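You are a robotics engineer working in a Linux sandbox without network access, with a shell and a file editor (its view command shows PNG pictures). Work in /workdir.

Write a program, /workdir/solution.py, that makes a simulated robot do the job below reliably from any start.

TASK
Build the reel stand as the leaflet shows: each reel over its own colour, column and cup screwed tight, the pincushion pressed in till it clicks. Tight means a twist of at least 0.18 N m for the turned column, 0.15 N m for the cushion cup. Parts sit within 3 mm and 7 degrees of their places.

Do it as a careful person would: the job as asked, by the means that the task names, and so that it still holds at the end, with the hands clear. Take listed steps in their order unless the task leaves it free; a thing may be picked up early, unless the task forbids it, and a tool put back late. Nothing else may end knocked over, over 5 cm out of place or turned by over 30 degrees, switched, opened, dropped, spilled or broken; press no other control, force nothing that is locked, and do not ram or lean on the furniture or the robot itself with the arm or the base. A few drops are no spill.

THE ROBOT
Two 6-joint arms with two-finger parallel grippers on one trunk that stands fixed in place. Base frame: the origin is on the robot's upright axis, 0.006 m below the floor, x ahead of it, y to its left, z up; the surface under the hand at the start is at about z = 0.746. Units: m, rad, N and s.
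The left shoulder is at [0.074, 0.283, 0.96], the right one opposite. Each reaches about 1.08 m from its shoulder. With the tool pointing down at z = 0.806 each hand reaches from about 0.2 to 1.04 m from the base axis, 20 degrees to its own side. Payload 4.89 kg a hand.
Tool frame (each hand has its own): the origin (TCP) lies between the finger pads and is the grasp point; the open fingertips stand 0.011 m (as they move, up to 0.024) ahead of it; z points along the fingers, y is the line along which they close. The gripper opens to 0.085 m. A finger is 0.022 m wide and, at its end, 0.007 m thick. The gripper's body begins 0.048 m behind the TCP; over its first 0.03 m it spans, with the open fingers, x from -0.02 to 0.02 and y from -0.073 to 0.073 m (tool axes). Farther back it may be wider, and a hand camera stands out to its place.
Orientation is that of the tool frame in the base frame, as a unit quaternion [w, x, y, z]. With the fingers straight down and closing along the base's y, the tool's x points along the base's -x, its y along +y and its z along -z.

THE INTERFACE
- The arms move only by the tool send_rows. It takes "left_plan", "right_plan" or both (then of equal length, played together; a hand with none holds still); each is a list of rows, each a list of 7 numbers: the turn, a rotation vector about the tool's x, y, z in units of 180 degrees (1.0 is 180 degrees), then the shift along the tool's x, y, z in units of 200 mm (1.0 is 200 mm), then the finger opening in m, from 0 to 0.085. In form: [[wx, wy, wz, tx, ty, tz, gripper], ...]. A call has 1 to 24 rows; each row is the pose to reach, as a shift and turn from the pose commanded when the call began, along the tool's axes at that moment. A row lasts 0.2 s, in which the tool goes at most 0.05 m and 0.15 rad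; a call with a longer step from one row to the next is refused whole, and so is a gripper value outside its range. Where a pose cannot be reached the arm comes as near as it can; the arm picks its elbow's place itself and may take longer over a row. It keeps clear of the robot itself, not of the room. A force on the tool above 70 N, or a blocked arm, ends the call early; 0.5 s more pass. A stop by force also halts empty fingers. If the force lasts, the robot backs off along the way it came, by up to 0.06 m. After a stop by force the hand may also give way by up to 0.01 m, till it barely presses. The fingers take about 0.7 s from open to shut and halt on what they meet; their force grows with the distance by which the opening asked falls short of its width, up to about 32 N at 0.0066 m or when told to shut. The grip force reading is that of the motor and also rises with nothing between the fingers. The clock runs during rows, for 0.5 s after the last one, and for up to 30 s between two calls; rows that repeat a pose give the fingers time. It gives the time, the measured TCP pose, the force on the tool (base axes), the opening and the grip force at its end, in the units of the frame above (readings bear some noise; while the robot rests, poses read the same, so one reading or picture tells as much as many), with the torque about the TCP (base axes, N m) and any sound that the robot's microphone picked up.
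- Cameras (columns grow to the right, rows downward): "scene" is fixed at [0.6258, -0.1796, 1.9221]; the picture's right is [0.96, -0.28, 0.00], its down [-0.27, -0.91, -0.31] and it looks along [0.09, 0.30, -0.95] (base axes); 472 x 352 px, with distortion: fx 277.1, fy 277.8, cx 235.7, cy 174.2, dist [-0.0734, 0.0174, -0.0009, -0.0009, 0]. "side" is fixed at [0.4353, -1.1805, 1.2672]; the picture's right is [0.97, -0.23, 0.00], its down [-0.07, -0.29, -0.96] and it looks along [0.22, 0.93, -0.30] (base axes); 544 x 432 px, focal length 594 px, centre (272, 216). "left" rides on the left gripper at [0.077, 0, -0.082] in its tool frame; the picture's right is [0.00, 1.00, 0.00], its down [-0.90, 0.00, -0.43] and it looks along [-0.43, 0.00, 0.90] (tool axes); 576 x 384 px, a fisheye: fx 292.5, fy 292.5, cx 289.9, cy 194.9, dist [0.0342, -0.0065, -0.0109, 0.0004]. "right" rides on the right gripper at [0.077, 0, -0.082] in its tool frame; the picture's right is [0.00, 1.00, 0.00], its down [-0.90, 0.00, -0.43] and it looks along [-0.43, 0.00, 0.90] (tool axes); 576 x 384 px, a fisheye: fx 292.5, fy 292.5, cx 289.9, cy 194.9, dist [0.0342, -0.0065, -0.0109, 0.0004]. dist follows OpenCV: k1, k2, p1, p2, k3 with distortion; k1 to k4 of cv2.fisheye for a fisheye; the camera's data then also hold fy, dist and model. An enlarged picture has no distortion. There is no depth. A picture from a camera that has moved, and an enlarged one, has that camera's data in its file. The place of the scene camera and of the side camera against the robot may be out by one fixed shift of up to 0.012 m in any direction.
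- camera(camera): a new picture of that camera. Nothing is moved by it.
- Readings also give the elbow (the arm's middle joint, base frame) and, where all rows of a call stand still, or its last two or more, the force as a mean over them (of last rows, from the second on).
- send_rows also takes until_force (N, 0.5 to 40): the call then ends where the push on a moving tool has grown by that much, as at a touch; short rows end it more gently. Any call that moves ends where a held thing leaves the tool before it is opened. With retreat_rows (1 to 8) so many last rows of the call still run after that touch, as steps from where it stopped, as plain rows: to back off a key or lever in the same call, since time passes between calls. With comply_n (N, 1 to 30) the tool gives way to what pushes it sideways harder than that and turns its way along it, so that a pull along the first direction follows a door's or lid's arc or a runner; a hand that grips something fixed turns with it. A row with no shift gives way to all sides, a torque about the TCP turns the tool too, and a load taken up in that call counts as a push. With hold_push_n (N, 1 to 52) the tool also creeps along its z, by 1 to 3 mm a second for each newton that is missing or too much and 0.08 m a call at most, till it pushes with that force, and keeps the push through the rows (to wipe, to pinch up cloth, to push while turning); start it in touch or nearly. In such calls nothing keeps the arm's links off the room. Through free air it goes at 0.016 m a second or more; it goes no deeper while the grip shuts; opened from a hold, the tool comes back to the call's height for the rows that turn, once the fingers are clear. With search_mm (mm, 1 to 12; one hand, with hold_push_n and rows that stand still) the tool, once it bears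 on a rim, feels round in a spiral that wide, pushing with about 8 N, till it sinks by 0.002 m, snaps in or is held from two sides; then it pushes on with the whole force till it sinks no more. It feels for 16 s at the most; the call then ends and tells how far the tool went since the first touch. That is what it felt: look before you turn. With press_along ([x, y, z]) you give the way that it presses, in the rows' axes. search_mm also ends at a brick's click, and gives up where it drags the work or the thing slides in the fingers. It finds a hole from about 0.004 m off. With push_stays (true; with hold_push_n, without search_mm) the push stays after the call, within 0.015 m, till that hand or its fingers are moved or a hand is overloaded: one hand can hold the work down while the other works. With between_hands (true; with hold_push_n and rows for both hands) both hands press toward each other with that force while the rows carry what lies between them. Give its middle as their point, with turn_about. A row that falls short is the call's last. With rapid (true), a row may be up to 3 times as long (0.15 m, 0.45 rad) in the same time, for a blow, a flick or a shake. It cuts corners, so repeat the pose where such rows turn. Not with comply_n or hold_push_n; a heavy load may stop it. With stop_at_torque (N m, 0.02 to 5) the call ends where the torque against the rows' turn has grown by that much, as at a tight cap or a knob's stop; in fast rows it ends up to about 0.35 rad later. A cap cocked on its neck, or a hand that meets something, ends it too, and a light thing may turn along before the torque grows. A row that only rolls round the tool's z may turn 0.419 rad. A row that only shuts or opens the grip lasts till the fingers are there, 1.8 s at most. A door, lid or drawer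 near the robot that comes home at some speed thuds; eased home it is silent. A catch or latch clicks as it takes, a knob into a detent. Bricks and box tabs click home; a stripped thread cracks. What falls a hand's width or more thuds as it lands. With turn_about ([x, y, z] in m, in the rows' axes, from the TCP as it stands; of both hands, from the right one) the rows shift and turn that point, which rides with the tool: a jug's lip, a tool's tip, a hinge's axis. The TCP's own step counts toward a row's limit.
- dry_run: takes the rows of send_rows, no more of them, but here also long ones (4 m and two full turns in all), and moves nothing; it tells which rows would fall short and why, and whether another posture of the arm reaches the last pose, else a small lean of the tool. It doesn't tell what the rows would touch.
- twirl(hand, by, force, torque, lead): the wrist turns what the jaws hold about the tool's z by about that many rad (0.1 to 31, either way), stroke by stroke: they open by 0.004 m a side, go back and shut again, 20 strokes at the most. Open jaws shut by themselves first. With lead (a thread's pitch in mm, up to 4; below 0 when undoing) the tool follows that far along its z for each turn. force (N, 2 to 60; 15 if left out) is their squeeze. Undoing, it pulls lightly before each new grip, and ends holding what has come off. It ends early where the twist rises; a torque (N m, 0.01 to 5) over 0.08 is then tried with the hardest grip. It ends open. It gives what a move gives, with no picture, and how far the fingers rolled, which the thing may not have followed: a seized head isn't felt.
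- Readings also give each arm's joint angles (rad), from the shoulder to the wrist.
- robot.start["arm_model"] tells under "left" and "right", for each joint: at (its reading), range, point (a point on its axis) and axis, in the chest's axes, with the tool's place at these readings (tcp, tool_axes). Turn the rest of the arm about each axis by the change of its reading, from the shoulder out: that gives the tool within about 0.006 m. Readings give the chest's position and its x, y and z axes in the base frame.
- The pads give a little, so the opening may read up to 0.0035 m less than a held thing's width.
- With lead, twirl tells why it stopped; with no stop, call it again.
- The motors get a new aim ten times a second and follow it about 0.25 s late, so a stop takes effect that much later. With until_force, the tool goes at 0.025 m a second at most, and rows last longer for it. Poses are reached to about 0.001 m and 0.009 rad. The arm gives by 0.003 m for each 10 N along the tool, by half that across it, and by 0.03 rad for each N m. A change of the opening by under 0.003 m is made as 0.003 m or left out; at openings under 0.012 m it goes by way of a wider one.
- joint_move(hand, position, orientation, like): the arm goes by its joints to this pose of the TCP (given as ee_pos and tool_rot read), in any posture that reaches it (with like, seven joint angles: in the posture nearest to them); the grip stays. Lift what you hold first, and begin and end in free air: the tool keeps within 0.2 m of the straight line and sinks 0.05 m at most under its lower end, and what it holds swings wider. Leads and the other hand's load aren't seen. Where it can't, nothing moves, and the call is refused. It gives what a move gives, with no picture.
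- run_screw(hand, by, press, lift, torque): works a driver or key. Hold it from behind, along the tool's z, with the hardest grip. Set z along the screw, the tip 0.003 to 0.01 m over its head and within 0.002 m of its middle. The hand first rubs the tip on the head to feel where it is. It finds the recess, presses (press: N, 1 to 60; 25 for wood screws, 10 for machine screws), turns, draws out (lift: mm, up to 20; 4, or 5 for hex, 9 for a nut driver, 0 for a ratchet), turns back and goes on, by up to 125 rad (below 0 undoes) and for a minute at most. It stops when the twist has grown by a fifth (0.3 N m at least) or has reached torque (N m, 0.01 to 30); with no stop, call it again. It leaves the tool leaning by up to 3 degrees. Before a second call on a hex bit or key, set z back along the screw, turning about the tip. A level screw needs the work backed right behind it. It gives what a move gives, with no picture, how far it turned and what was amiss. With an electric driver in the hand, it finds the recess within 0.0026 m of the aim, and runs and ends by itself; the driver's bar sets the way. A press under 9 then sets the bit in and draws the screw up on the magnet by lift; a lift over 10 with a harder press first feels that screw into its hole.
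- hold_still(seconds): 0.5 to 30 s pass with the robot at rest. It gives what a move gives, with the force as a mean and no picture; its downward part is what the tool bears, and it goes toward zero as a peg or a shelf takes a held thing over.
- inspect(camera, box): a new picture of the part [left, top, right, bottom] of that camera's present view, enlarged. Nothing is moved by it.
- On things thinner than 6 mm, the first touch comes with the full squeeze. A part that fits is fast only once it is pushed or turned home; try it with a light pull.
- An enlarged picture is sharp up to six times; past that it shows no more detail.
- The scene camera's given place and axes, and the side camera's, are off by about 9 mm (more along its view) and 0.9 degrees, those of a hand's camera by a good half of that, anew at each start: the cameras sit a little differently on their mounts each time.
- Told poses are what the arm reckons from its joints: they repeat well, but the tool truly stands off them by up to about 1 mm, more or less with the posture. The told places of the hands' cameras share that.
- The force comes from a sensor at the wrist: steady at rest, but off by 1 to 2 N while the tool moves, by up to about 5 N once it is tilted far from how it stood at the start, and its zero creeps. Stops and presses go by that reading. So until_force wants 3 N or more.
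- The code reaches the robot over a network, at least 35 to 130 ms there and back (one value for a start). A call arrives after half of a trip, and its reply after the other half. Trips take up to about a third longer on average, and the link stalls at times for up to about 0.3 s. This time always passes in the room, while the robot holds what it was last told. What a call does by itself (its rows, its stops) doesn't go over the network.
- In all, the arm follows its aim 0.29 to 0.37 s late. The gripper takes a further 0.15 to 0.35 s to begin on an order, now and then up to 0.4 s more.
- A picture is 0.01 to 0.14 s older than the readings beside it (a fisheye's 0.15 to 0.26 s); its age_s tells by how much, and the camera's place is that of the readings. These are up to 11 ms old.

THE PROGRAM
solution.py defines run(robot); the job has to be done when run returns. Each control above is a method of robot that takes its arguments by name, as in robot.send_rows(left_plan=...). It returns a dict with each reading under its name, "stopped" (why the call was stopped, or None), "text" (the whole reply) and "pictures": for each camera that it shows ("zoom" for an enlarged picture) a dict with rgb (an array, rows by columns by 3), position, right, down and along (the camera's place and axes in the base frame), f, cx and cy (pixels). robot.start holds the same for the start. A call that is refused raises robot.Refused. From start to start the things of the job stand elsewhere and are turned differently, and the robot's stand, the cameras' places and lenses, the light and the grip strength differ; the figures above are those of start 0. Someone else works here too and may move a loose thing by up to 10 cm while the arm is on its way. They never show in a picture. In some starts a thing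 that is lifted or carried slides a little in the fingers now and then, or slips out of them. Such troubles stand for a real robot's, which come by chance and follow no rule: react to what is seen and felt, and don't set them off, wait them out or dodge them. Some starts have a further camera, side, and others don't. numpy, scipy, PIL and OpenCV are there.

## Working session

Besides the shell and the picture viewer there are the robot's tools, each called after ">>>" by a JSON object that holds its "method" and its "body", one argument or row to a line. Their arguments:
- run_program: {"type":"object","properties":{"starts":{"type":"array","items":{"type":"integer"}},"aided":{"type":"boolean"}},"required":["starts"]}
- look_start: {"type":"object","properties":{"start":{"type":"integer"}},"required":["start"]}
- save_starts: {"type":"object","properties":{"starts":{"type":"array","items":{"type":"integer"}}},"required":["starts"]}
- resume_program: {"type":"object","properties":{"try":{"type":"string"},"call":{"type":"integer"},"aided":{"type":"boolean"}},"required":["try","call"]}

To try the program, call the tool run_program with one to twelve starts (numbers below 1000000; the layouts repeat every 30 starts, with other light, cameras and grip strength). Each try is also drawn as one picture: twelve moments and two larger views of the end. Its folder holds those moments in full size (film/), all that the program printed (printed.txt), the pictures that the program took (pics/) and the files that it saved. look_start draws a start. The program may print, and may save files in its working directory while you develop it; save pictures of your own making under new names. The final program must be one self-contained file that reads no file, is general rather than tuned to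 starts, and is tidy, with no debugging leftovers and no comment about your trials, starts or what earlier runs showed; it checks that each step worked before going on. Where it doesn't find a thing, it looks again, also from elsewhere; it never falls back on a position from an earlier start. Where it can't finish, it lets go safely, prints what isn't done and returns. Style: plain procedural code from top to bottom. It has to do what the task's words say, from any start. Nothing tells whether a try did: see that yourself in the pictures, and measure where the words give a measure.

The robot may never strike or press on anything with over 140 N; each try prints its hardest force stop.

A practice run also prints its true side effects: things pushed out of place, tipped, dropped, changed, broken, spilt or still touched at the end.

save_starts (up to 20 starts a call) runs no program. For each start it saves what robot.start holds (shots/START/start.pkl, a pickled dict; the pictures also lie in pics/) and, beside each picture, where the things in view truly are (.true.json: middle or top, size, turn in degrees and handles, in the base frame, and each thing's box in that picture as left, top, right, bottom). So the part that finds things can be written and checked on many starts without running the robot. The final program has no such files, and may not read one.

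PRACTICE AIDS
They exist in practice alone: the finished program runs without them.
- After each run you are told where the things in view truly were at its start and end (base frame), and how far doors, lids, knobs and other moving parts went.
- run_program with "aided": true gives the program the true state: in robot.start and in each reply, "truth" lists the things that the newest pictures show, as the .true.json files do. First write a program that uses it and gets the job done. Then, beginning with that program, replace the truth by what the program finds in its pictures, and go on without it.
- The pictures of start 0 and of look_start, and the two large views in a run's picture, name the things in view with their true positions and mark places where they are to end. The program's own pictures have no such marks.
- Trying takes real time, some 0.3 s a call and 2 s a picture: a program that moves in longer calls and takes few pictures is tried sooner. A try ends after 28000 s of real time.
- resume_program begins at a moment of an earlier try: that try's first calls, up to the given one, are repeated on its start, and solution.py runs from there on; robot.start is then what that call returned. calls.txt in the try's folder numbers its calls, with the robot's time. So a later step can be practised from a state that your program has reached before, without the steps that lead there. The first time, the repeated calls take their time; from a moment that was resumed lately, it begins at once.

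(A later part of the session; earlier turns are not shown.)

>>> {"method": "run_program", "body": {
  "starts": [149,125,129,123,124,127,130,131,134,136,141,143],
  "aided": true
}}

```text
start 149: the program ran to its end; ended at 1217 s after 483 calls; force stops 0; side effects: none; picture: runs/020_start149/film.png
truly, at the start (base frame, m): iron foot middle [0.493, 0.116, 0.783], turned 67.0 degrees; brass washer middle [0.731, 0.246, 0.753], turned 103.0 degrees; reel tier middle [0.796, 0.405, 0.763], turned 76.0 degrees; button dish middle [0.611, 0.381, 0.755], turned 49.0 degrees; reel pin middle [0.637, -0.088, 0.778], turned -105.0 degrees; cotton reel middle [0.552, -0.229, 0.766], turned -154.0 degrees; reel pin middle [0.685, -0.101, 0.778], turned -105.0 degrees; cotton reel middle [0.403, -0.319, 0.76], turned 91.0 degrees; reel pin middle [0.624, -0.137, 0.778], turned -105.0 degrees; cotton reel middle [0.58, -0.382, 0.754], turned -14.0 degrees; reel pin middle [0.673, -0.149, 0.778], turned -105.0 degrees; cotton reel middle [0.734, -0.209, 0.754], turned 72.0 degrees; turned column middle [0.822, 0.198, 0.757], turned 5.0 degrees; cushion cup middle [0.687, 0.516, 0.757], turned 136.0 degrees; velvet pincushion middle [0.508, -0.312, 0.767], turned -19.0 degrees; folded blue top middle [0.758, -0.435, 0.778], turned -103.0 degrees
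truly, at the end (base frame, m): iron foot middle [0.56, 0.091, 0.784], turned 66.0 degrees; brass washer middle [0.561, 0.091, 0.775], turned 73.0 degrees; reel tier middle [0.56, 0.091, 0.794], turned 45.0 degrees; button dish middle [0.56, 0.091, 0.88], turned 13.0 degrees; reel pin middle [0.56, 0.038, 0.809], turned -61.0 degrees; cotton reel middle [0.56, 0.038, 0.812], turned -94.0 degrees; reel pin middle [0.56, 0.143, 0.809], turned -29.0 degrees; cotton reel middle [0.612, 0.091, 0.812], turned 16.0 degrees; reel pin middle [0.612, 0.09, 0.809], turned -105.0 degrees; cotton reel middle [0.559, 0.143, 0.812], turned 89.0 degrees; reel pin middle [0.508, 0.091, 0.809], turned -89.0 degrees; cotton reel middle [0.508, 0.091, 0.812], turned 146.0 degrees; turned column middle [0.56, 0.091, 0.848], turned 164.0 degrees; cushion cup middle [0.56, 0.091, 0.897], turned 91.0 degrees; velvet pincushion middle [0.56, 0.091, 0.923], turned 26.0 degrees
The reel stand is built.
lowerfail column@131; lowerfail column@133; movefail column@142; STOP:the held thing left the tool@477

start 125: the program ran to its end; ended at 363 s after 168 calls; force stops 0; side effects: none; picture: runs/020_start125/film.png
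truly, at the start (base frame, m): iron foot middle [0.703, -0.084, 0.781], turned 70.0 degrees; brass washer middle [0.834, 0.151, 0.75], turned -54.0 degrees; reel tier middle [0.888, 0.27, 0.759], turned -98.0 degrees; button dish middle [0.749, 0.387, 0.752], turned -61.0 degrees; reel pin middle [0.831, -0.192, 0.774], turned -98.0 degrees; cotton reel middle [0.749, -0.388, 0.762], turned -40.0 degrees; reel pin middle [0.88, -0.199, 0.774], turned -98.0 degrees; cotton reel middle [0.642, -0.339, 0.762], turned 5.0 degrees; reel pin middle [0.824, -0.242, 0.774], turned -98.0 degrees; cotton reel middle [0.593, -0.394, 0.75], turned 81.0 degrees; reel pin middle [0.874, -0.248, 0.774], turned -98.0 degrees; cotton reel middle [0.946, -0.276, 0.753], turned 100.0 degrees; turned column middle [0.942, -0.182, 0.749], turned -16.0 degrees; cushion cup middle [0.675, 0.314, 0.753], turned -47.0 degrees; velvet pincushion middle [0.8, -0.316, 0.763], turned 35.0 degrees; grey work board middle [0.807, -0.032, 0.746], turned -98.0 degrees
truly, at the end (base frame, m): iron foot middle [0.703, -0.084, 0.781], turned 70.0 degrees; brass washer middle [0.703, -0.084, 0.772], turned -84.0 degrees; reel tier middle [0.703, -0.084, 0.79], turned -135.0 degrees; button dish middle [0.749, 0.387, 0.752], turned -61.0 degrees; reel pin middle [0.831, -0.192, 0.774], turned -98.0 degrees; cotton reel middle [0.749, -0.388, 0.762], turned -40.0 degrees; reel pin middle [0.88, -0.199, 0.774], turned -98.0 degrees; cotton reel middle [0.642, -0.339, 0.762], turned 5.0 degrees; reel pin middle [0.824, -0.242, 0.774], turned -98.0 degrees; cotton reel middle [0.593, -0.394, 0.75], turned 81.0 degrees; reel pin middle [0.874, -0.248, 0.774], turned -98.0 degrees; cotton reel middle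 [0.764, 0.094, 0.762], turned -21.0 degrees; turned column middle [0.942, -0.182, 0.749], turned -16.0 degrees; cushion cup middle [0.675, 0.314, 0.753], turned -47.0 degrees; velvet pincushion middle [0.8, -0.316, 0.763], turned 35.0 degrees
Not done: column, first pin, second pin, third pin, fourth pin, blue reel, green reel, yellow reel, red reel, dish, cup, pincushion
room column True@127; room column False@131; room column False@135; room column False@139; room column False@143; room column False@147; room column False@151; room column False@155; room column False@159; room column False@163; room column False@167

start 129: the program ran to its end; ended at 1268 s after 494 calls; force stops 0; side effects: none; picture: runs/020_start129/film.png
truly, at the start (base frame, m): iron foot middle [0.781, 0.295, 0.786], turned 101.0 degrees; brass washer middle [0.714, 0.41, 0.755], turned -83.0 degrees; reel tier middle [0.722, 0.576, 0.764], turned -77.0 degrees; button dish middle [0.489, 0.617, 0.747], turned -66.0 degrees; reel pin middle [0.832, 0.125, 0.779], turned -77.0 degrees; cotton reel middle [0.962, 0.048, 0.755], turned -79.0 degrees; reel pin middle [0.881, 0.136, 0.779], turned -77.0 degrees; cotton reel middle [0.883, 0.037, 0.767], turned -5.0 degrees; reel pin middle [0.843, 0.076, 0.779], turned -77.0 degrees; cotton reel middle [0.836, -0.102, 0.767], turned 113.0 degrees; reel pin middle [0.892, 0.087, 0.779], turned -77.0 degrees; cotton reel middle [0.775, -0.111, 0.767], turned 135.0 degrees; turned column middle [0.926, 0.197, 0.76], turned -89.0 degrees; cushion cup middle [0.672, 0.69, 0.758], turned -74.0 degrees; velvet pincushion middle [0.661, -0.088, 0.761], turned 106.0 degrees; grey work board middle [0.753, 0.265, 0.751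], turned -77.0 degrees
truly, at the end (base frame, m): iron foot middle [0.693, 0.191, 0.786], turned 100.0 degrees; brass washer middle [0.693, 0.192, 0.777], turned -114.0 degrees; reel tier middle [0.692, 0.191, 0.795], turned -120.0 degrees; button dish middle [0.692, 0.191, 0.882], turned -116.0 degrees; reel pin middle [0.643, 0.177, 0.811], turned -78.0 degrees; cotton reel middle [0.678, 0.242, 0.813], turned 87.0 degrees; reel pin middle [0.742, 0.205, 0.811], turned -61.0 degrees; cotton reel middle [0.642, 0.178, 0.813], turned 40.0 degrees; reel pin middle [0.706, 0.142, 0.811], turned -123.0 degrees; cotton reel middle [0.707, 0.142, 0.813], turned 68.0 degrees; reel pin middle [0.678, 0.242, 0.811], turned -92.0 degrees; cotton reel middle [0.741, 0.205, 0.813], turned -162.0 degrees; turned column middle [0.693, 0.191, 0.849], turned -23.0 degrees; cushion cup middle [0.693, 0.191, 0.898], turned -133.0 degrees; velvet pincushion middle [0.693, 0.191, 0.925], turned 117.0 degrees
The reel stand is built.
STOP:the held thing left the tool@129; lowerfail column@129; lost column@130; lowerfail column@130; movefail column@132; STOP:the held thing left the tool@488

start 123: the program ran to its end; ended at 1128 s after 432 calls; force stops 0; side effects: none; picture: runs/020_start123/film.png
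truly, at the start (base frame, m): iron foot middle [0.63, -0.119, 0.786], turned 169.0 degrees; brass washer middle [0.666, 0.011, 0.756], turned 86.0 degrees; reel tier middle [0.889, 0.179, 0.766], turned 63.0 degrees; button dish middle [0.899, 0.033, 0.758], turned 87.0 degrees; reel pin middle [0.784, -0.352, 0.781], turned -99.0 degrees; cotton reel middle [0.751, -0.575, 0.769], turned -1.0 degrees; reel pin middle [0.834, -0.36, 0.781], turned -99.0 degrees; cotton reel middle [0.884, -0.268, 0.769], turned 57.0 degrees; reel pin middle [0.776, -0.401, 0.781], turned -99.0 degrees; cotton reel middle [0.665, -0.588, 0.769], turned 102.0 degrees; reel pin middle [0.826, -0.409, 0.781], turned -99.0 degrees; cotton reel middle [0.726, -0.383, 0.769], turned -71.0 degrees; turned column middle [0.899, -0.157, 0.765], turned -173.0 degrees; cushion cup middle [0.637, 0.125, 0.76], turned -23.0 degrees; velvet pincushion middle [0.659, -0.3, 0.77], turned -27.0 degrees; grey work board middle [0.765, -0.191, 0.753], turned -99.0 degrees
truly, at the end (base frame, m): iron foot middle [0.698, -0.135, 0.788], turned 155.0 degrees; brass washer middle [0.698, -0.134, 0.778], turned 86.0 degrees; reel tier middle [0.699, -0.135, 0.797], turned 0.0 degrees; button dish middle [0.699, -0.134, 0.883], turned 36.0 degrees; reel pin middle [0.735, -0.099, 0.813], turned -69.0 degrees; cotton reel middle [0.661, -0.172, 0.815], turned 44.0 degrees; reel pin middle [0.662, -0.172, 0.813], turned -69.0 degrees; cotton reel middle [0.736, -0.171, 0.815], turned 27.0 degrees; reel pin middle [0.662, -0.098, 0.813], turned -115.0 degrees; cotton reel middle [0.734, -0.099, 0.815], turned 162.0 degrees; reel pin middle [0.735, -0.171, 0.813], turned -115.0 degrees; cotton reel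 middle [0.662, -0.099, 0.815], turned -86.0 degrees; turned column middle [0.698, -0.135, 0.851], turned -38.0 degrees; cushion cup middle [0.698, -0.135, 0.9], turned -83.0 degrees; velvet pincushion middle [0.698, -0.135, 0.927], turned -12.0 degrees
The reel stand is built.
STOP:the held thing left the tool@426

start 124: the program ran to its end; ended at 1020 s after 408 calls; force stops 0; side effects: none; picture: runs/020_start124/film.png
truly, at the start (base frame, m): iron foot middle [0.721, 0.278, 0.781], turned -49.0 degrees; brass washer middle [0.681, 0.423, 0.75], turned 59.0 degrees; reel tier middle [0.79, 0.527, 0.76], turned -89.0 degrees; button dish middle [0.576, 0.632, 0.752], turned -179.0 degrees; reel pin middle [0.874, 0.114, 0.775], turned -78.0 degrees; cotton reel middle [0.761, -0.1, 0.763], turned -151.0 degrees; reel pin middle [0.923, 0.125, 0.775], turned -78.0 degrees; cotton reel middle [0.771, 0.124, 0.763], turned 5.0 degrees; reel pin middle [0.885, 0.066, 0.775], turned -78.0 degrees; cotton reel middle [0.886, 0.161, 0.763], turned -163.0 degrees; reel pin middle [0.933, 0.076, 0.775], turned -78.0 degrees; cotton reel middle [0.915, -0.18, 0.751], turned 11.0 degrees; turned column middle [0.881, 0.344, 0.759], turned -128.0 degrees; cushion cup middle [0.581, 0.456, 0.754], turned -27.0 degrees; velvet pincushion middle [0.892, -0.089, 0.764], turned 15.0 degrees
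truly, at the end (base frame, m): iron foot middle [0.721, 0.278, 0.781], turned -49.0 degrees; brass washer middle [0.721, 0.278, 0.772], turned 44.0 degrees; reel tier middle [0.721, 0.278, 0.791], turned -105.0 degrees; button dish middle [0.72, 0.278, 0.877], turned -149.0 degrees; reel pin middle [0.766, 0.304, 0.806], turned -63.0 degrees; cotton reel middle [0.694, 0.324, 0.809], turned -151.0 degrees; reel pin middle [0.675, 0.253, 0.806], turned -79.0 degrees; cotton reel middle [0.676, 0.253, 0.809], turned 35.0 degrees; reel pin middle [0.694, 0.324, 0.806], turned -78.0 degrees; cotton reel middle [0.746, 0.234, 0.809], turned -133.0 degrees; reel pin middle [0.746, 0.234, 0.806], turned -10.0 degrees; cotton reel middle [0.766, 0.305, 0.809], turned -165.0 degrees; turned column middle [0.721, 0.278, 0.845], turned 54.0 degrees; cushion cup middle [0.721, 0.278, 0.894], turned -53.0 degrees; velvet pincushion middle [0.721, 0.278, 0.92], turned 44.0 degrees
The reel stand is built.
slid fourth pin 7 8@206; lowerfail fourth pin@212; slid fourth pin 4 10@214

start 127: the program ran to its end; ended at 1094 s after 416 calls; force stops 0; side effects: none; picture: runs/020_start127/film.png
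truly, at the start (base frame, m): iron foot middle [0.643, -0.149, 0.787], turned -141.0 degrees; brass washer middle [0.834, -0.047, 0.756], turned 97.0 degrees; reel tier middle [0.819, 0.185, 0.765], turned 73.0 degrees; button dish middle [0.682, 0.31, 0.748], turned 64.0 degrees; reel pin middle [0.749, -0.298, 0.78], turned -105.0 degrees; cotton reel middle [0.57, -0.372, 0.768], turned -89.0 degrees; reel pin middle [0.797, -0.31, 0.78], turned -105.0 degrees; cotton reel middle [0.655, -0.458, 0.768], turned -80.0 degrees; reel pin middle [0.736, -0.346, 0.78], turned -105.0 degrees; cotton reel middle [0.674, -0.337, 0.768], turned 152.0 degrees; reel pin middle [0.784, -0.359, 0.78], turned -105.0 degrees; cotton reel middle [0.635, -0.527, 0.768], turned 16.0 degrees; turned column middle [0.865, -0.126, 0.765], turned -70.0 degrees; cushion cup middle [0.651, 0.183, 0.759], turned 95.0 degrees; velvet pincushion middle [0.718, -0.003, 0.769], turned -96.0 degrees; grey work board middle [0.745, -0.136, 0.752], turned -105.0 degrees
truly, at the end (base frame, m): iron foot middle [0.643, -0.149, 0.787], turned -141.0 degrees; brass washer middle [0.643, -0.148, 0.778], turned 52.0 degrees; reel tier middle [0.643, -0.149, 0.796], turned 15.0 degrees; button dish middle [0.643, -0.149, 0.883], turned 28.0 degrees; reel pin middle [0.599, -0.123, 0.812], turned -120.0 degrees; cotton reel middle [0.618, -0.195, 0.814], turned -29.0 degrees; reel pin middle [0.688, -0.175, 0.812], turned -104.0 degrees; cotton reel middle [0.687, -0.175, 0.814], turned -80.0 degrees; reel pin middle [0.617, -0.194, 0.812], turned -62.0 degrees; cotton reel middle [0.669, -0.105, 0.814], turned -163.0 degrees; reel pin middle [0.67, -0.105, 0.812], turned -60.0 degrees; cotton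 reel middle [0.599, -0.123, 0.814], turned 31.0 degrees; turned column middle [0.643, -0.149, 0.85], turned -172.0 degrees; cushion cup middle [0.643, -0.149, 0.899], turned 21.0 degrees; velvet pincushion middle [0.643, -0.149, 0.926], turned -110.0 degrees
The reel stand is built.

start 130: the program ran to its end; ended at 1175 s after 435 calls; force stops 0; side effects: none; picture: runs/020_start130/film.png
truly, at the start (base frame, m): iron foot middle [0.755, 0.086, 0.777], turned 151.0 degrees; brass washer middle [0.678, -0.044, 0.746], turned -40.0 degrees; reel tier middle [0.872, 0.345, 0.756], turned -102.0 degrees; button dish middle [0.74, 0.356, 0.748], turned -125.0 degrees; reel pin middle [0.78, -0.11, 0.77], turned -102.0 degrees; cotton reel middle [0.682, -0.283, 0.759], turned 2.0 degrees; reel pin middle [0.829, -0.121, 0.77], turned -102.0 degrees; cotton reel middle [0.548, -0.243, 0.749], turned 101.0 degrees; reel pin middle [0.769, -0.159, 0.77], turned -102.0 degrees; cotton reel middle [0.708, -0.355, 0.759], turned -158.0 degrees; reel pin middle [0.818, -0.17, 0.77], turned -102.0 degrees; cotton reel middle [0.628, -0.29, 0.759], turned -145.0 degrees; turned column middle [0.814, 0.194, 0.755], turned -171.0 degrees; cushion cup middle [0.761, 0.501, 0.75], turned 127.0 degrees; velvet pincushion middle [0.768, -0.221, 0.759], turned 151.0 degrees; grey work board middle [0.768, 0.051, 0.743], turned -102.0 degrees
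truly, at the end (base frame, m): iron foot middle [0.795, 0.03, 0.777], turned 136.0 degrees; brass washer middle [0.795, 0.03, 0.768], turned -40.0 degrees; reel tier middle [0.795, 0.03, 0.787], turned -135.0 degrees; button dish middle [0.794, 0.03, 0.873], turned -164.0 degrees; reel pin middle [0.795, -0.022, 0.802], turned -28.0 degrees; cotton reel middle [0.794, 0.081, 0.805], turned 77.0 degrees; reel pin middle [0.795, 0.082, 0.802], turned -102.0 degrees; cotton reel middle [0.743, 0.029, 0.805], turned 130.0 degrees; reel pin middle [0.847, 0.029, 0.802], turned -27.0 degrees; cotton reel middle [0.795, -0.023, 0.805], turned -98.0 degrees; reel pin middle [0.743, 0.03, 0.802], turned -58.0 degrees; cotton reel middle [0.846, 0.029, 0.805], turned -145.0 degrees; turned column middle [0.795, 0.03, 0.841], turned 45.0 degrees; cushion cup middle [0.795, 0.03, 0.89], turned 80.0 degrees; velvet pincushion middle [0.795, 0.03, 0.916], turned 165.0 degrees
The reel stand is built.

start 131: the program ran to its end; ended at 1126 s after 431 calls; force stops 0; side effects: none; picture: runs/020_start131/film.png
truly, at the start (base frame, m): iron foot middle [0.649, 0.119, 0.786], turned 140.0 degrees; brass washer middle [0.73, 0.271, 0.755], turned -156.0 degrees; reel tier middle [0.792, 0.479, 0.764], turned -82.0 degrees; button dish middle [0.649, 0.359, 0.757], turned -82.0 degrees; reel pin middle [0.841, -0.01, 0.779], turned -82.0 degrees; cotton reel middle [0.807, -0.136, 0.767], turned 141.0 degrees; reel pin middle [0.89, -0.003, 0.779], turned -82.0 degrees; cotton reel middle [0.727, -0.314, 0.757], turned -134.0 degrees; reel pin middle [0.848, -0.059, 0.779], turned -82.0 degrees; cotton reel middle [0.834, 0.035, 0.767], turned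 16.0 degrees; reel pin middle [0.898, -0.052, 0.779], turned -82.0 degrees; cotton reel middle [0.724, -0.039, 0.767], turned -40.0 degrees; turned column middle [0.877, 0.262, 0.764], turned -33.0 degrees; cushion cup middle [0.57, 0.561, 0.758], turned 24.0 degrees; velvet pincushion middle [0.733, -0.125, 0.768], turned -11.0 degrees; grey work board middle [0.774, 0.137, 0.751], turned -82.0 degrees
truly, at the end (base frame, m): iron foot middle [0.702, 0.111, 0.786], turned 140.0 degrees; brass washer middle [0.703, 0.111, 0.777], turned -171.0 degrees; reel tier middle [0.703, 0.111, 0.795], turned -120.0 degrees; button dish middle [0.702, 0.111, 0.882], turned -120.0 degrees; reel pin middle [0.753, 0.124, 0.811], turned -67.0 degrees; cotton reel middle [0.754, 0.124, 0.813], turned 156.0 degrees; reel pin middle [0.652, 0.098, 0.811], turned -82.0 degrees; cotton reel middle [0.69, 0.161, 0.813], turned -134.0 degrees; reel pin middle [0.69, 0.161, 0.811], turned -82.0 degrees; cotton reel middle [0.652, 0.098, 0.813], turned 91.0 degrees; reel pin middle [0.716, 0.061, 0.811], turned -6.0 degrees; cotton reel middle [0.716, 0.061, 0.813], turned -70.0 degrees; turned column middle [0.702, 0.111, 0.849], turned 21.0 degrees; cushion cup middle [0.702, 0.111, 0.898], turned -40.0 degrees; velvet pincushion middle [0.702, 0.111, 0.925], turned 4.0 degrees
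The reel stand is built.
STOP:the held thing left the tool@425

start 134: the program ran to its end; ended at 1164 s after 461 calls; force stops 0; side effects: none; picture: runs/020_start134/film.png
truly, at the start (base frame, m): iron foot middle [0.831, 0.155, 0.781], turned 8.0 degrees; brass washer middle [0.87, 0.258, 0.75], turned -7.0 degrees; reel tier middle [0.839, 0.47, 0.76], turned 28.0 degrees; button dish middle [0.686, 0.499, 0.742], turned -178.0 degrees; reel pin middle [0.862, -0.1, 0.775], turned -86.0 degrees; cotton reel middle [0.851, -0.187, 0.763], turned 85.0 degrees; reel pin middle [0.912, -0.096, 0.775], turned -86.0 degrees; cotton reel middle [0.733, -0.37, 0.763], turned 59.0 degrees; reel pin middle [0.865, -0.15, 0.775], turned -86.0 degrees; cotton reel middle [0.635, 0.088, 0.751], turned 90.0 degrees; reel pin middle [0.915, -0.146, 0.775], turned -86.0 degrees; cotton reel middle [0.913, -0.191, 0.763], turned 159.0 degrees; turned column middle [0.759, 0.241, 0.759], turned -144.0 degrees; cushion cup middle [0.607, 0.405, 0.754], turned -23.0 degrees; velvet pincushion middle [0.602, -0.026, 0.754], turned 167.0 degrees; grey work board middle [0.806, 0.052, 0.747], turned -86.0 degrees
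truly, at the end (base frame, m): iron foot middle [0.763, 0.019, 0.781], turned -7.0 degrees; brass washer middle [0.762, 0.019, 0.772], turned -23.0 degrees; reel tier middle [0.763, 0.019, 0.791], turned 0.0 degrees; button dish middle [0.763, 0.019, 0.877], turned 74.0 degrees; reel pin middle [0.8, 0.056, 0.806], turned -132.0 degrees; cotton reel middle [0.725, -0.018, 0.809], turned 40.0 degrees; reel pin middle [0.725, -0.017, 0.806], turned -86.0 degrees; cotton reel middle [0.799, -0.018, 0.809], turned 29.0 degrees; reel pin middle [0.726, 0.056, 0.806], turned -160.0 degrees; cotton reel middle [0.8, 0.057, 0.809], turned 101.0 degrees; reel pin middle [0.799, -0.018, 0.806], turned -12.0 degrees; cotton reel middle [0.726, 0.055, 0.809], turned 54.0 degrees; turned column middle [0.763, 0.019, 0.845], turned 39.0 degrees; cushion cup middle [0.763, 0.019, 0.894], turned -65.0 degrees; velvet pincushion middle [0.763, 0.019, 0.92], turned 147.0 degrees
The reel stand is built.
STOP:the held thing left the tool@455

start 136: the program ran to its end; ended at 1200 s after 501 calls; force stops 0; side effects: none; picture: runs/020_start136/film.png
truly, at the start (base frame, m): iron foot middle [0.434, -0.096, 0.79], turned -112.0 degrees; brass washer middle [0.504, 0.067, 0.759], turned -159.0 degrees; reel tier middle [0.561, 0.234, 0.769], turned -78.0 degrees; button dish middle [0.374, 0.303, 0.751], turned -169.0 degrees; reel pin middle [0.656, -0.257, 0.783], turned -79.0 degrees; cotton reel middle [0.583, -0.238, 0.772], turned -29.0 degrees; reel pin middle [0.705, -0.247, 0.783], turned -79.0 degrees; cotton reel middle [0.601, -0.396, 0.772], turned 91.0 degrees; reel pin middle [0.666, -0.306, 0.783], turned -79.0 degrees; cotton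 reel middle [0.748, -0.348, 0.772], turned -168.0 degrees; reel pin middle [0.715, -0.296, 0.783], turned -79.0 degrees; cotton reel middle [0.539, -0.522, 0.772], turned 167.0 degrees; turned column middle [0.691, -0.039, 0.768], turned -179.0 degrees; cushion cup middle [0.347, 0.152, 0.763], turned -91.0 degrees; velvet pincushion middle [0.716, -0.469, 0.772], turned 3.0 degrees; green shorts middle [0.819, 0.057, 0.777], its own corners (two of the hem, then the upper outer ends) [[0.875, 0.028, 0.746], [0.833, 0.132, 0.746], [0.852, 0.153, 0.77], [0.917, 0.034, 0.749]], the middle of its top edge [0.811, 0.143, 0.79], 20% lying open
truly, at the end (base frame, m): iron foot middle [0.499, -0.085, 0.79], turned -99.0 degrees; brass washer middle [0.499, -0.085, 0.781], turned -174.0 degrees; reel tier middle [0.5, -0.085, 0.8], turned -105.0 degrees; button dish middle [0.499, -0.085, 0.886], turned -159.0 degrees; reel pin middle [0.544, -0.06, 0.815], turned -59.0 degrees; cotton reel middle [0.524, -0.13, 0.818], turned -74.0 degrees; reel pin middle [0.455, -0.111, 0.815], turned -54.0 degrees; cotton reel middle [0.544, -0.06, 0.818], turned 120.0 degrees; reel pin middle [0.473, -0.041, 0.815], turned 24.0 degrees; cotton reel middle [0.473, -0.041, 0.818], turned 162.0 degrees; reel pin middle [0.525, -0.131, 0.815], turned -108.0 degrees; cotton reel middle [0.454, -0.111, 0.818], turned -148.0 degrees; turned column middle [0.499, -0.085, 0.854], turned -8.0 degrees; cushion cup middle [0.499, -0.085, 0.903], turned -121.0 degrees; velvet pincushion middle [0.499, -0.085, 0.929], turned 48.0 degrees; felt hat middle [0.658, 0.715, 1.11], turned 12.0 degrees
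The reel stand is built.
slid foot 6 4@60; STOP:the held thing left the tool@104; lowerfail tier@104; lost tier@105; lowerfail tier@105; movefail tier@107; lost first pin@188; lowerfail first pin@188; lost first pin@189; lowerfail first pin@189; movefail first pin@191; lost third pin@254; lowerfail third pin@254; lost third

start 141: the program ran to its end; ended at 1373 s after 557 calls; force stops 0; side effects: none; picture: runs/020_start141/film.png
truly, at the start (base frame, m): iron foot middle [0.68, -0.021, 0.78], turned -160.0 degrees; brass washer middle [0.536, 0.068, 0.749], turned 42.0 degrees; reel tier middle [0.608, 0.37, 0.757], turned 88.0 degrees; button dish middle [0.547, 0.191, 0.751], turned -79.0 degrees; reel pin middle [0.755, -0.197, 0.773], turned -79.0 degrees; cotton reel middle [0.573, -0.193, 0.762], turned -15.0 degrees; reel pin middle [0.804, -0.188, 0.773], turned -79.0 degrees; cotton reel middle [0.625, -0.408, 0.762], turned 138.0 degrees; reel pin middle [0.764, -0.246, 0.773], turned -79.0 degrees; cotton reel middle [0.672, -0.18, 0.762], turned 136.0 degrees; reel pin middle [0.813, -0.237, 0.773], turned -79.0 degrees; cotton reel middle [0.723, -0.444, 0.762], turned -74.0 degrees; turned column middle [0.743, 0.09, 0.758], turned -45.0 degrees; cushion cup middle [0.463, 0.31, 0.753], turned 48.0 degrees; velvet pincushion middle [0.471, -0.065, 0.752], turned 61.0 degrees; grey work board middle [0.682, -0.053, 0.746], turned -79.0 degrees
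truly, at the end (base frame, m): iron foot middle [0.632, -0.032, 0.78], turned -160.0 degrees; brass washer middle [0.631, -0.032, 0.771], turned 26.0 degrees; reel tier middle [0.632, -0.032, 0.79], turned 45.0 degrees; button dish middle [0.632, -0.032, 0.876], turned -103.0 degrees; reel pin middle [0.58, -0.032, 0.805], turned -57.0 degrees; cotton reel middle [0.632, -0.084, 0.808], turned 45.0 degrees; reel pin middle [0.683, -0.032, 0.805], turned -65.0 degrees; cotton reel middle [0.683, -0.032, 0.808], turned 168.0 degrees; reel pin middle [0.631, -0.084, 0.805], turned -19.0 degrees; cotton reel middle [0.632, 0.019, 0.808], turned -165.0 degrees; reel pin middle [0.632, 0.019, 0.805], turned -16.0 degrees; cotton reel middle [0.579, -0.032, 0.808], turned -32.0 degrees; turned column middle [0.632, -0.032, 0.843], turned -157.0 degrees; cushion cup middle [0.632, -0.032, 0.892], turned 2.0 degrees; velvet pincushion middle [0.632, -0.032, 0.919], turned 68.0 degrees
The reel stand is built.
lost first pin@165; lowerfail first pin@165; lost first pin@166; lowerfail first pin@166; movefail first pin@168; unseen cup@390; unseen cup@398; unseen cup@402; unseen cup@406; unseen cup@432; unseen cup@437; unseen cup@441; seek cup True@465; STOP:the held thing left the tool@551

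start 143: the program ran to its end; ended at 1131 s after 448 calls; force stops 0; side effects: none; picture: runs/020_start143/film.png
truly, at the start (base frame, m): iron foot middle [0.649, 0.336, 0.777], turned 31.0 degrees; brass washer middle [0.791, 0.473, 0.746], turned -157.0 degrees; reel tier middle [0.55, 0.744, 0.755], turned 22.0 degrees; button dish middle [0.462, 0.566, 0.748], turned 111.0 degrees; reel pin middle [0.835, 0.289, 0.77], turned -58.0 degrees; cotton reel middle [0.649, 0.213, 0.752], turned -175.0 degrees; reel pin middle [0.877, 0.316, 0.77], turned -58.0 degrees; cotton reel middle [0.721, 0.198, 0.758], turned 127.0 degrees; reel pin middle [0.862, 0.247, 0.77], turned -58.0 degrees; cotton reel middle [0.895, 0.086, 0.758], turned 8.0 degrees; reel pin middle [0.904, 0.274, 0.77], turned -58.0 degrees; cotton reel middle [0.891, 0.02, 0.758], turned -40.0 degrees; turned column middle [0.763, 0.545, 0.754], turned -23.0 degrees; cushion cup middle [0.672, 0.665, 0.759], turned 60.0 degrees; velvet pincushion middle [0.806, 0.038, 0.759], turned 42.0 degrees
truly, at the end (base frame, m): iron foot middle [0.649, 0.336, 0.777], turned 31.0 degrees; brass washer middle [0.649, 0.336, 0.768], turned -172.0 degrees; reel tier middle [0.65, 0.336, 0.786], turned -30.0 degrees; button dish middle [0.65, 0.336, 0.872], turned 73.0 degrees; reel pin middle [0.636, 0.386, 0.802], turned -117.0 degrees; cotton reel middle [0.599, 0.323, 0.804], turned 170.0 degrees; reel pin middle [0.663, 0.286, 0.802], turned -100.0 degrees; cotton reel middle [0.663, 0.287, 0.804], turned 82.0 degrees; reel pin middle [0.599, 0.323, 0.802], turned -59.0 degrees; cotton reel middle [0.699, 0.349, 0.804], turned 38.0 degrees; reel pin middle [0.7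, 0.349, 0.802], turned -59.0 degrees; cotton reel middle [0.636, 0.387, 0.804], turned -55.0 degrees; turned column middle [0.649, 0.336, 0.84], turned -162.0 degrees; cushion cup middle [0.649, 0.336, 0.889], turned 13.0 degrees; velvet pincushion middle [0.649, 0.336, 0.916], turned 73.0 degrees
The reel stand is built.
unseen yellow reel@271; unseen yellow reel@279; unseen yellow reel@283; unseen yellow reel@287; seek yellow reel True@311; STOP:the held thing left the tool@442
```

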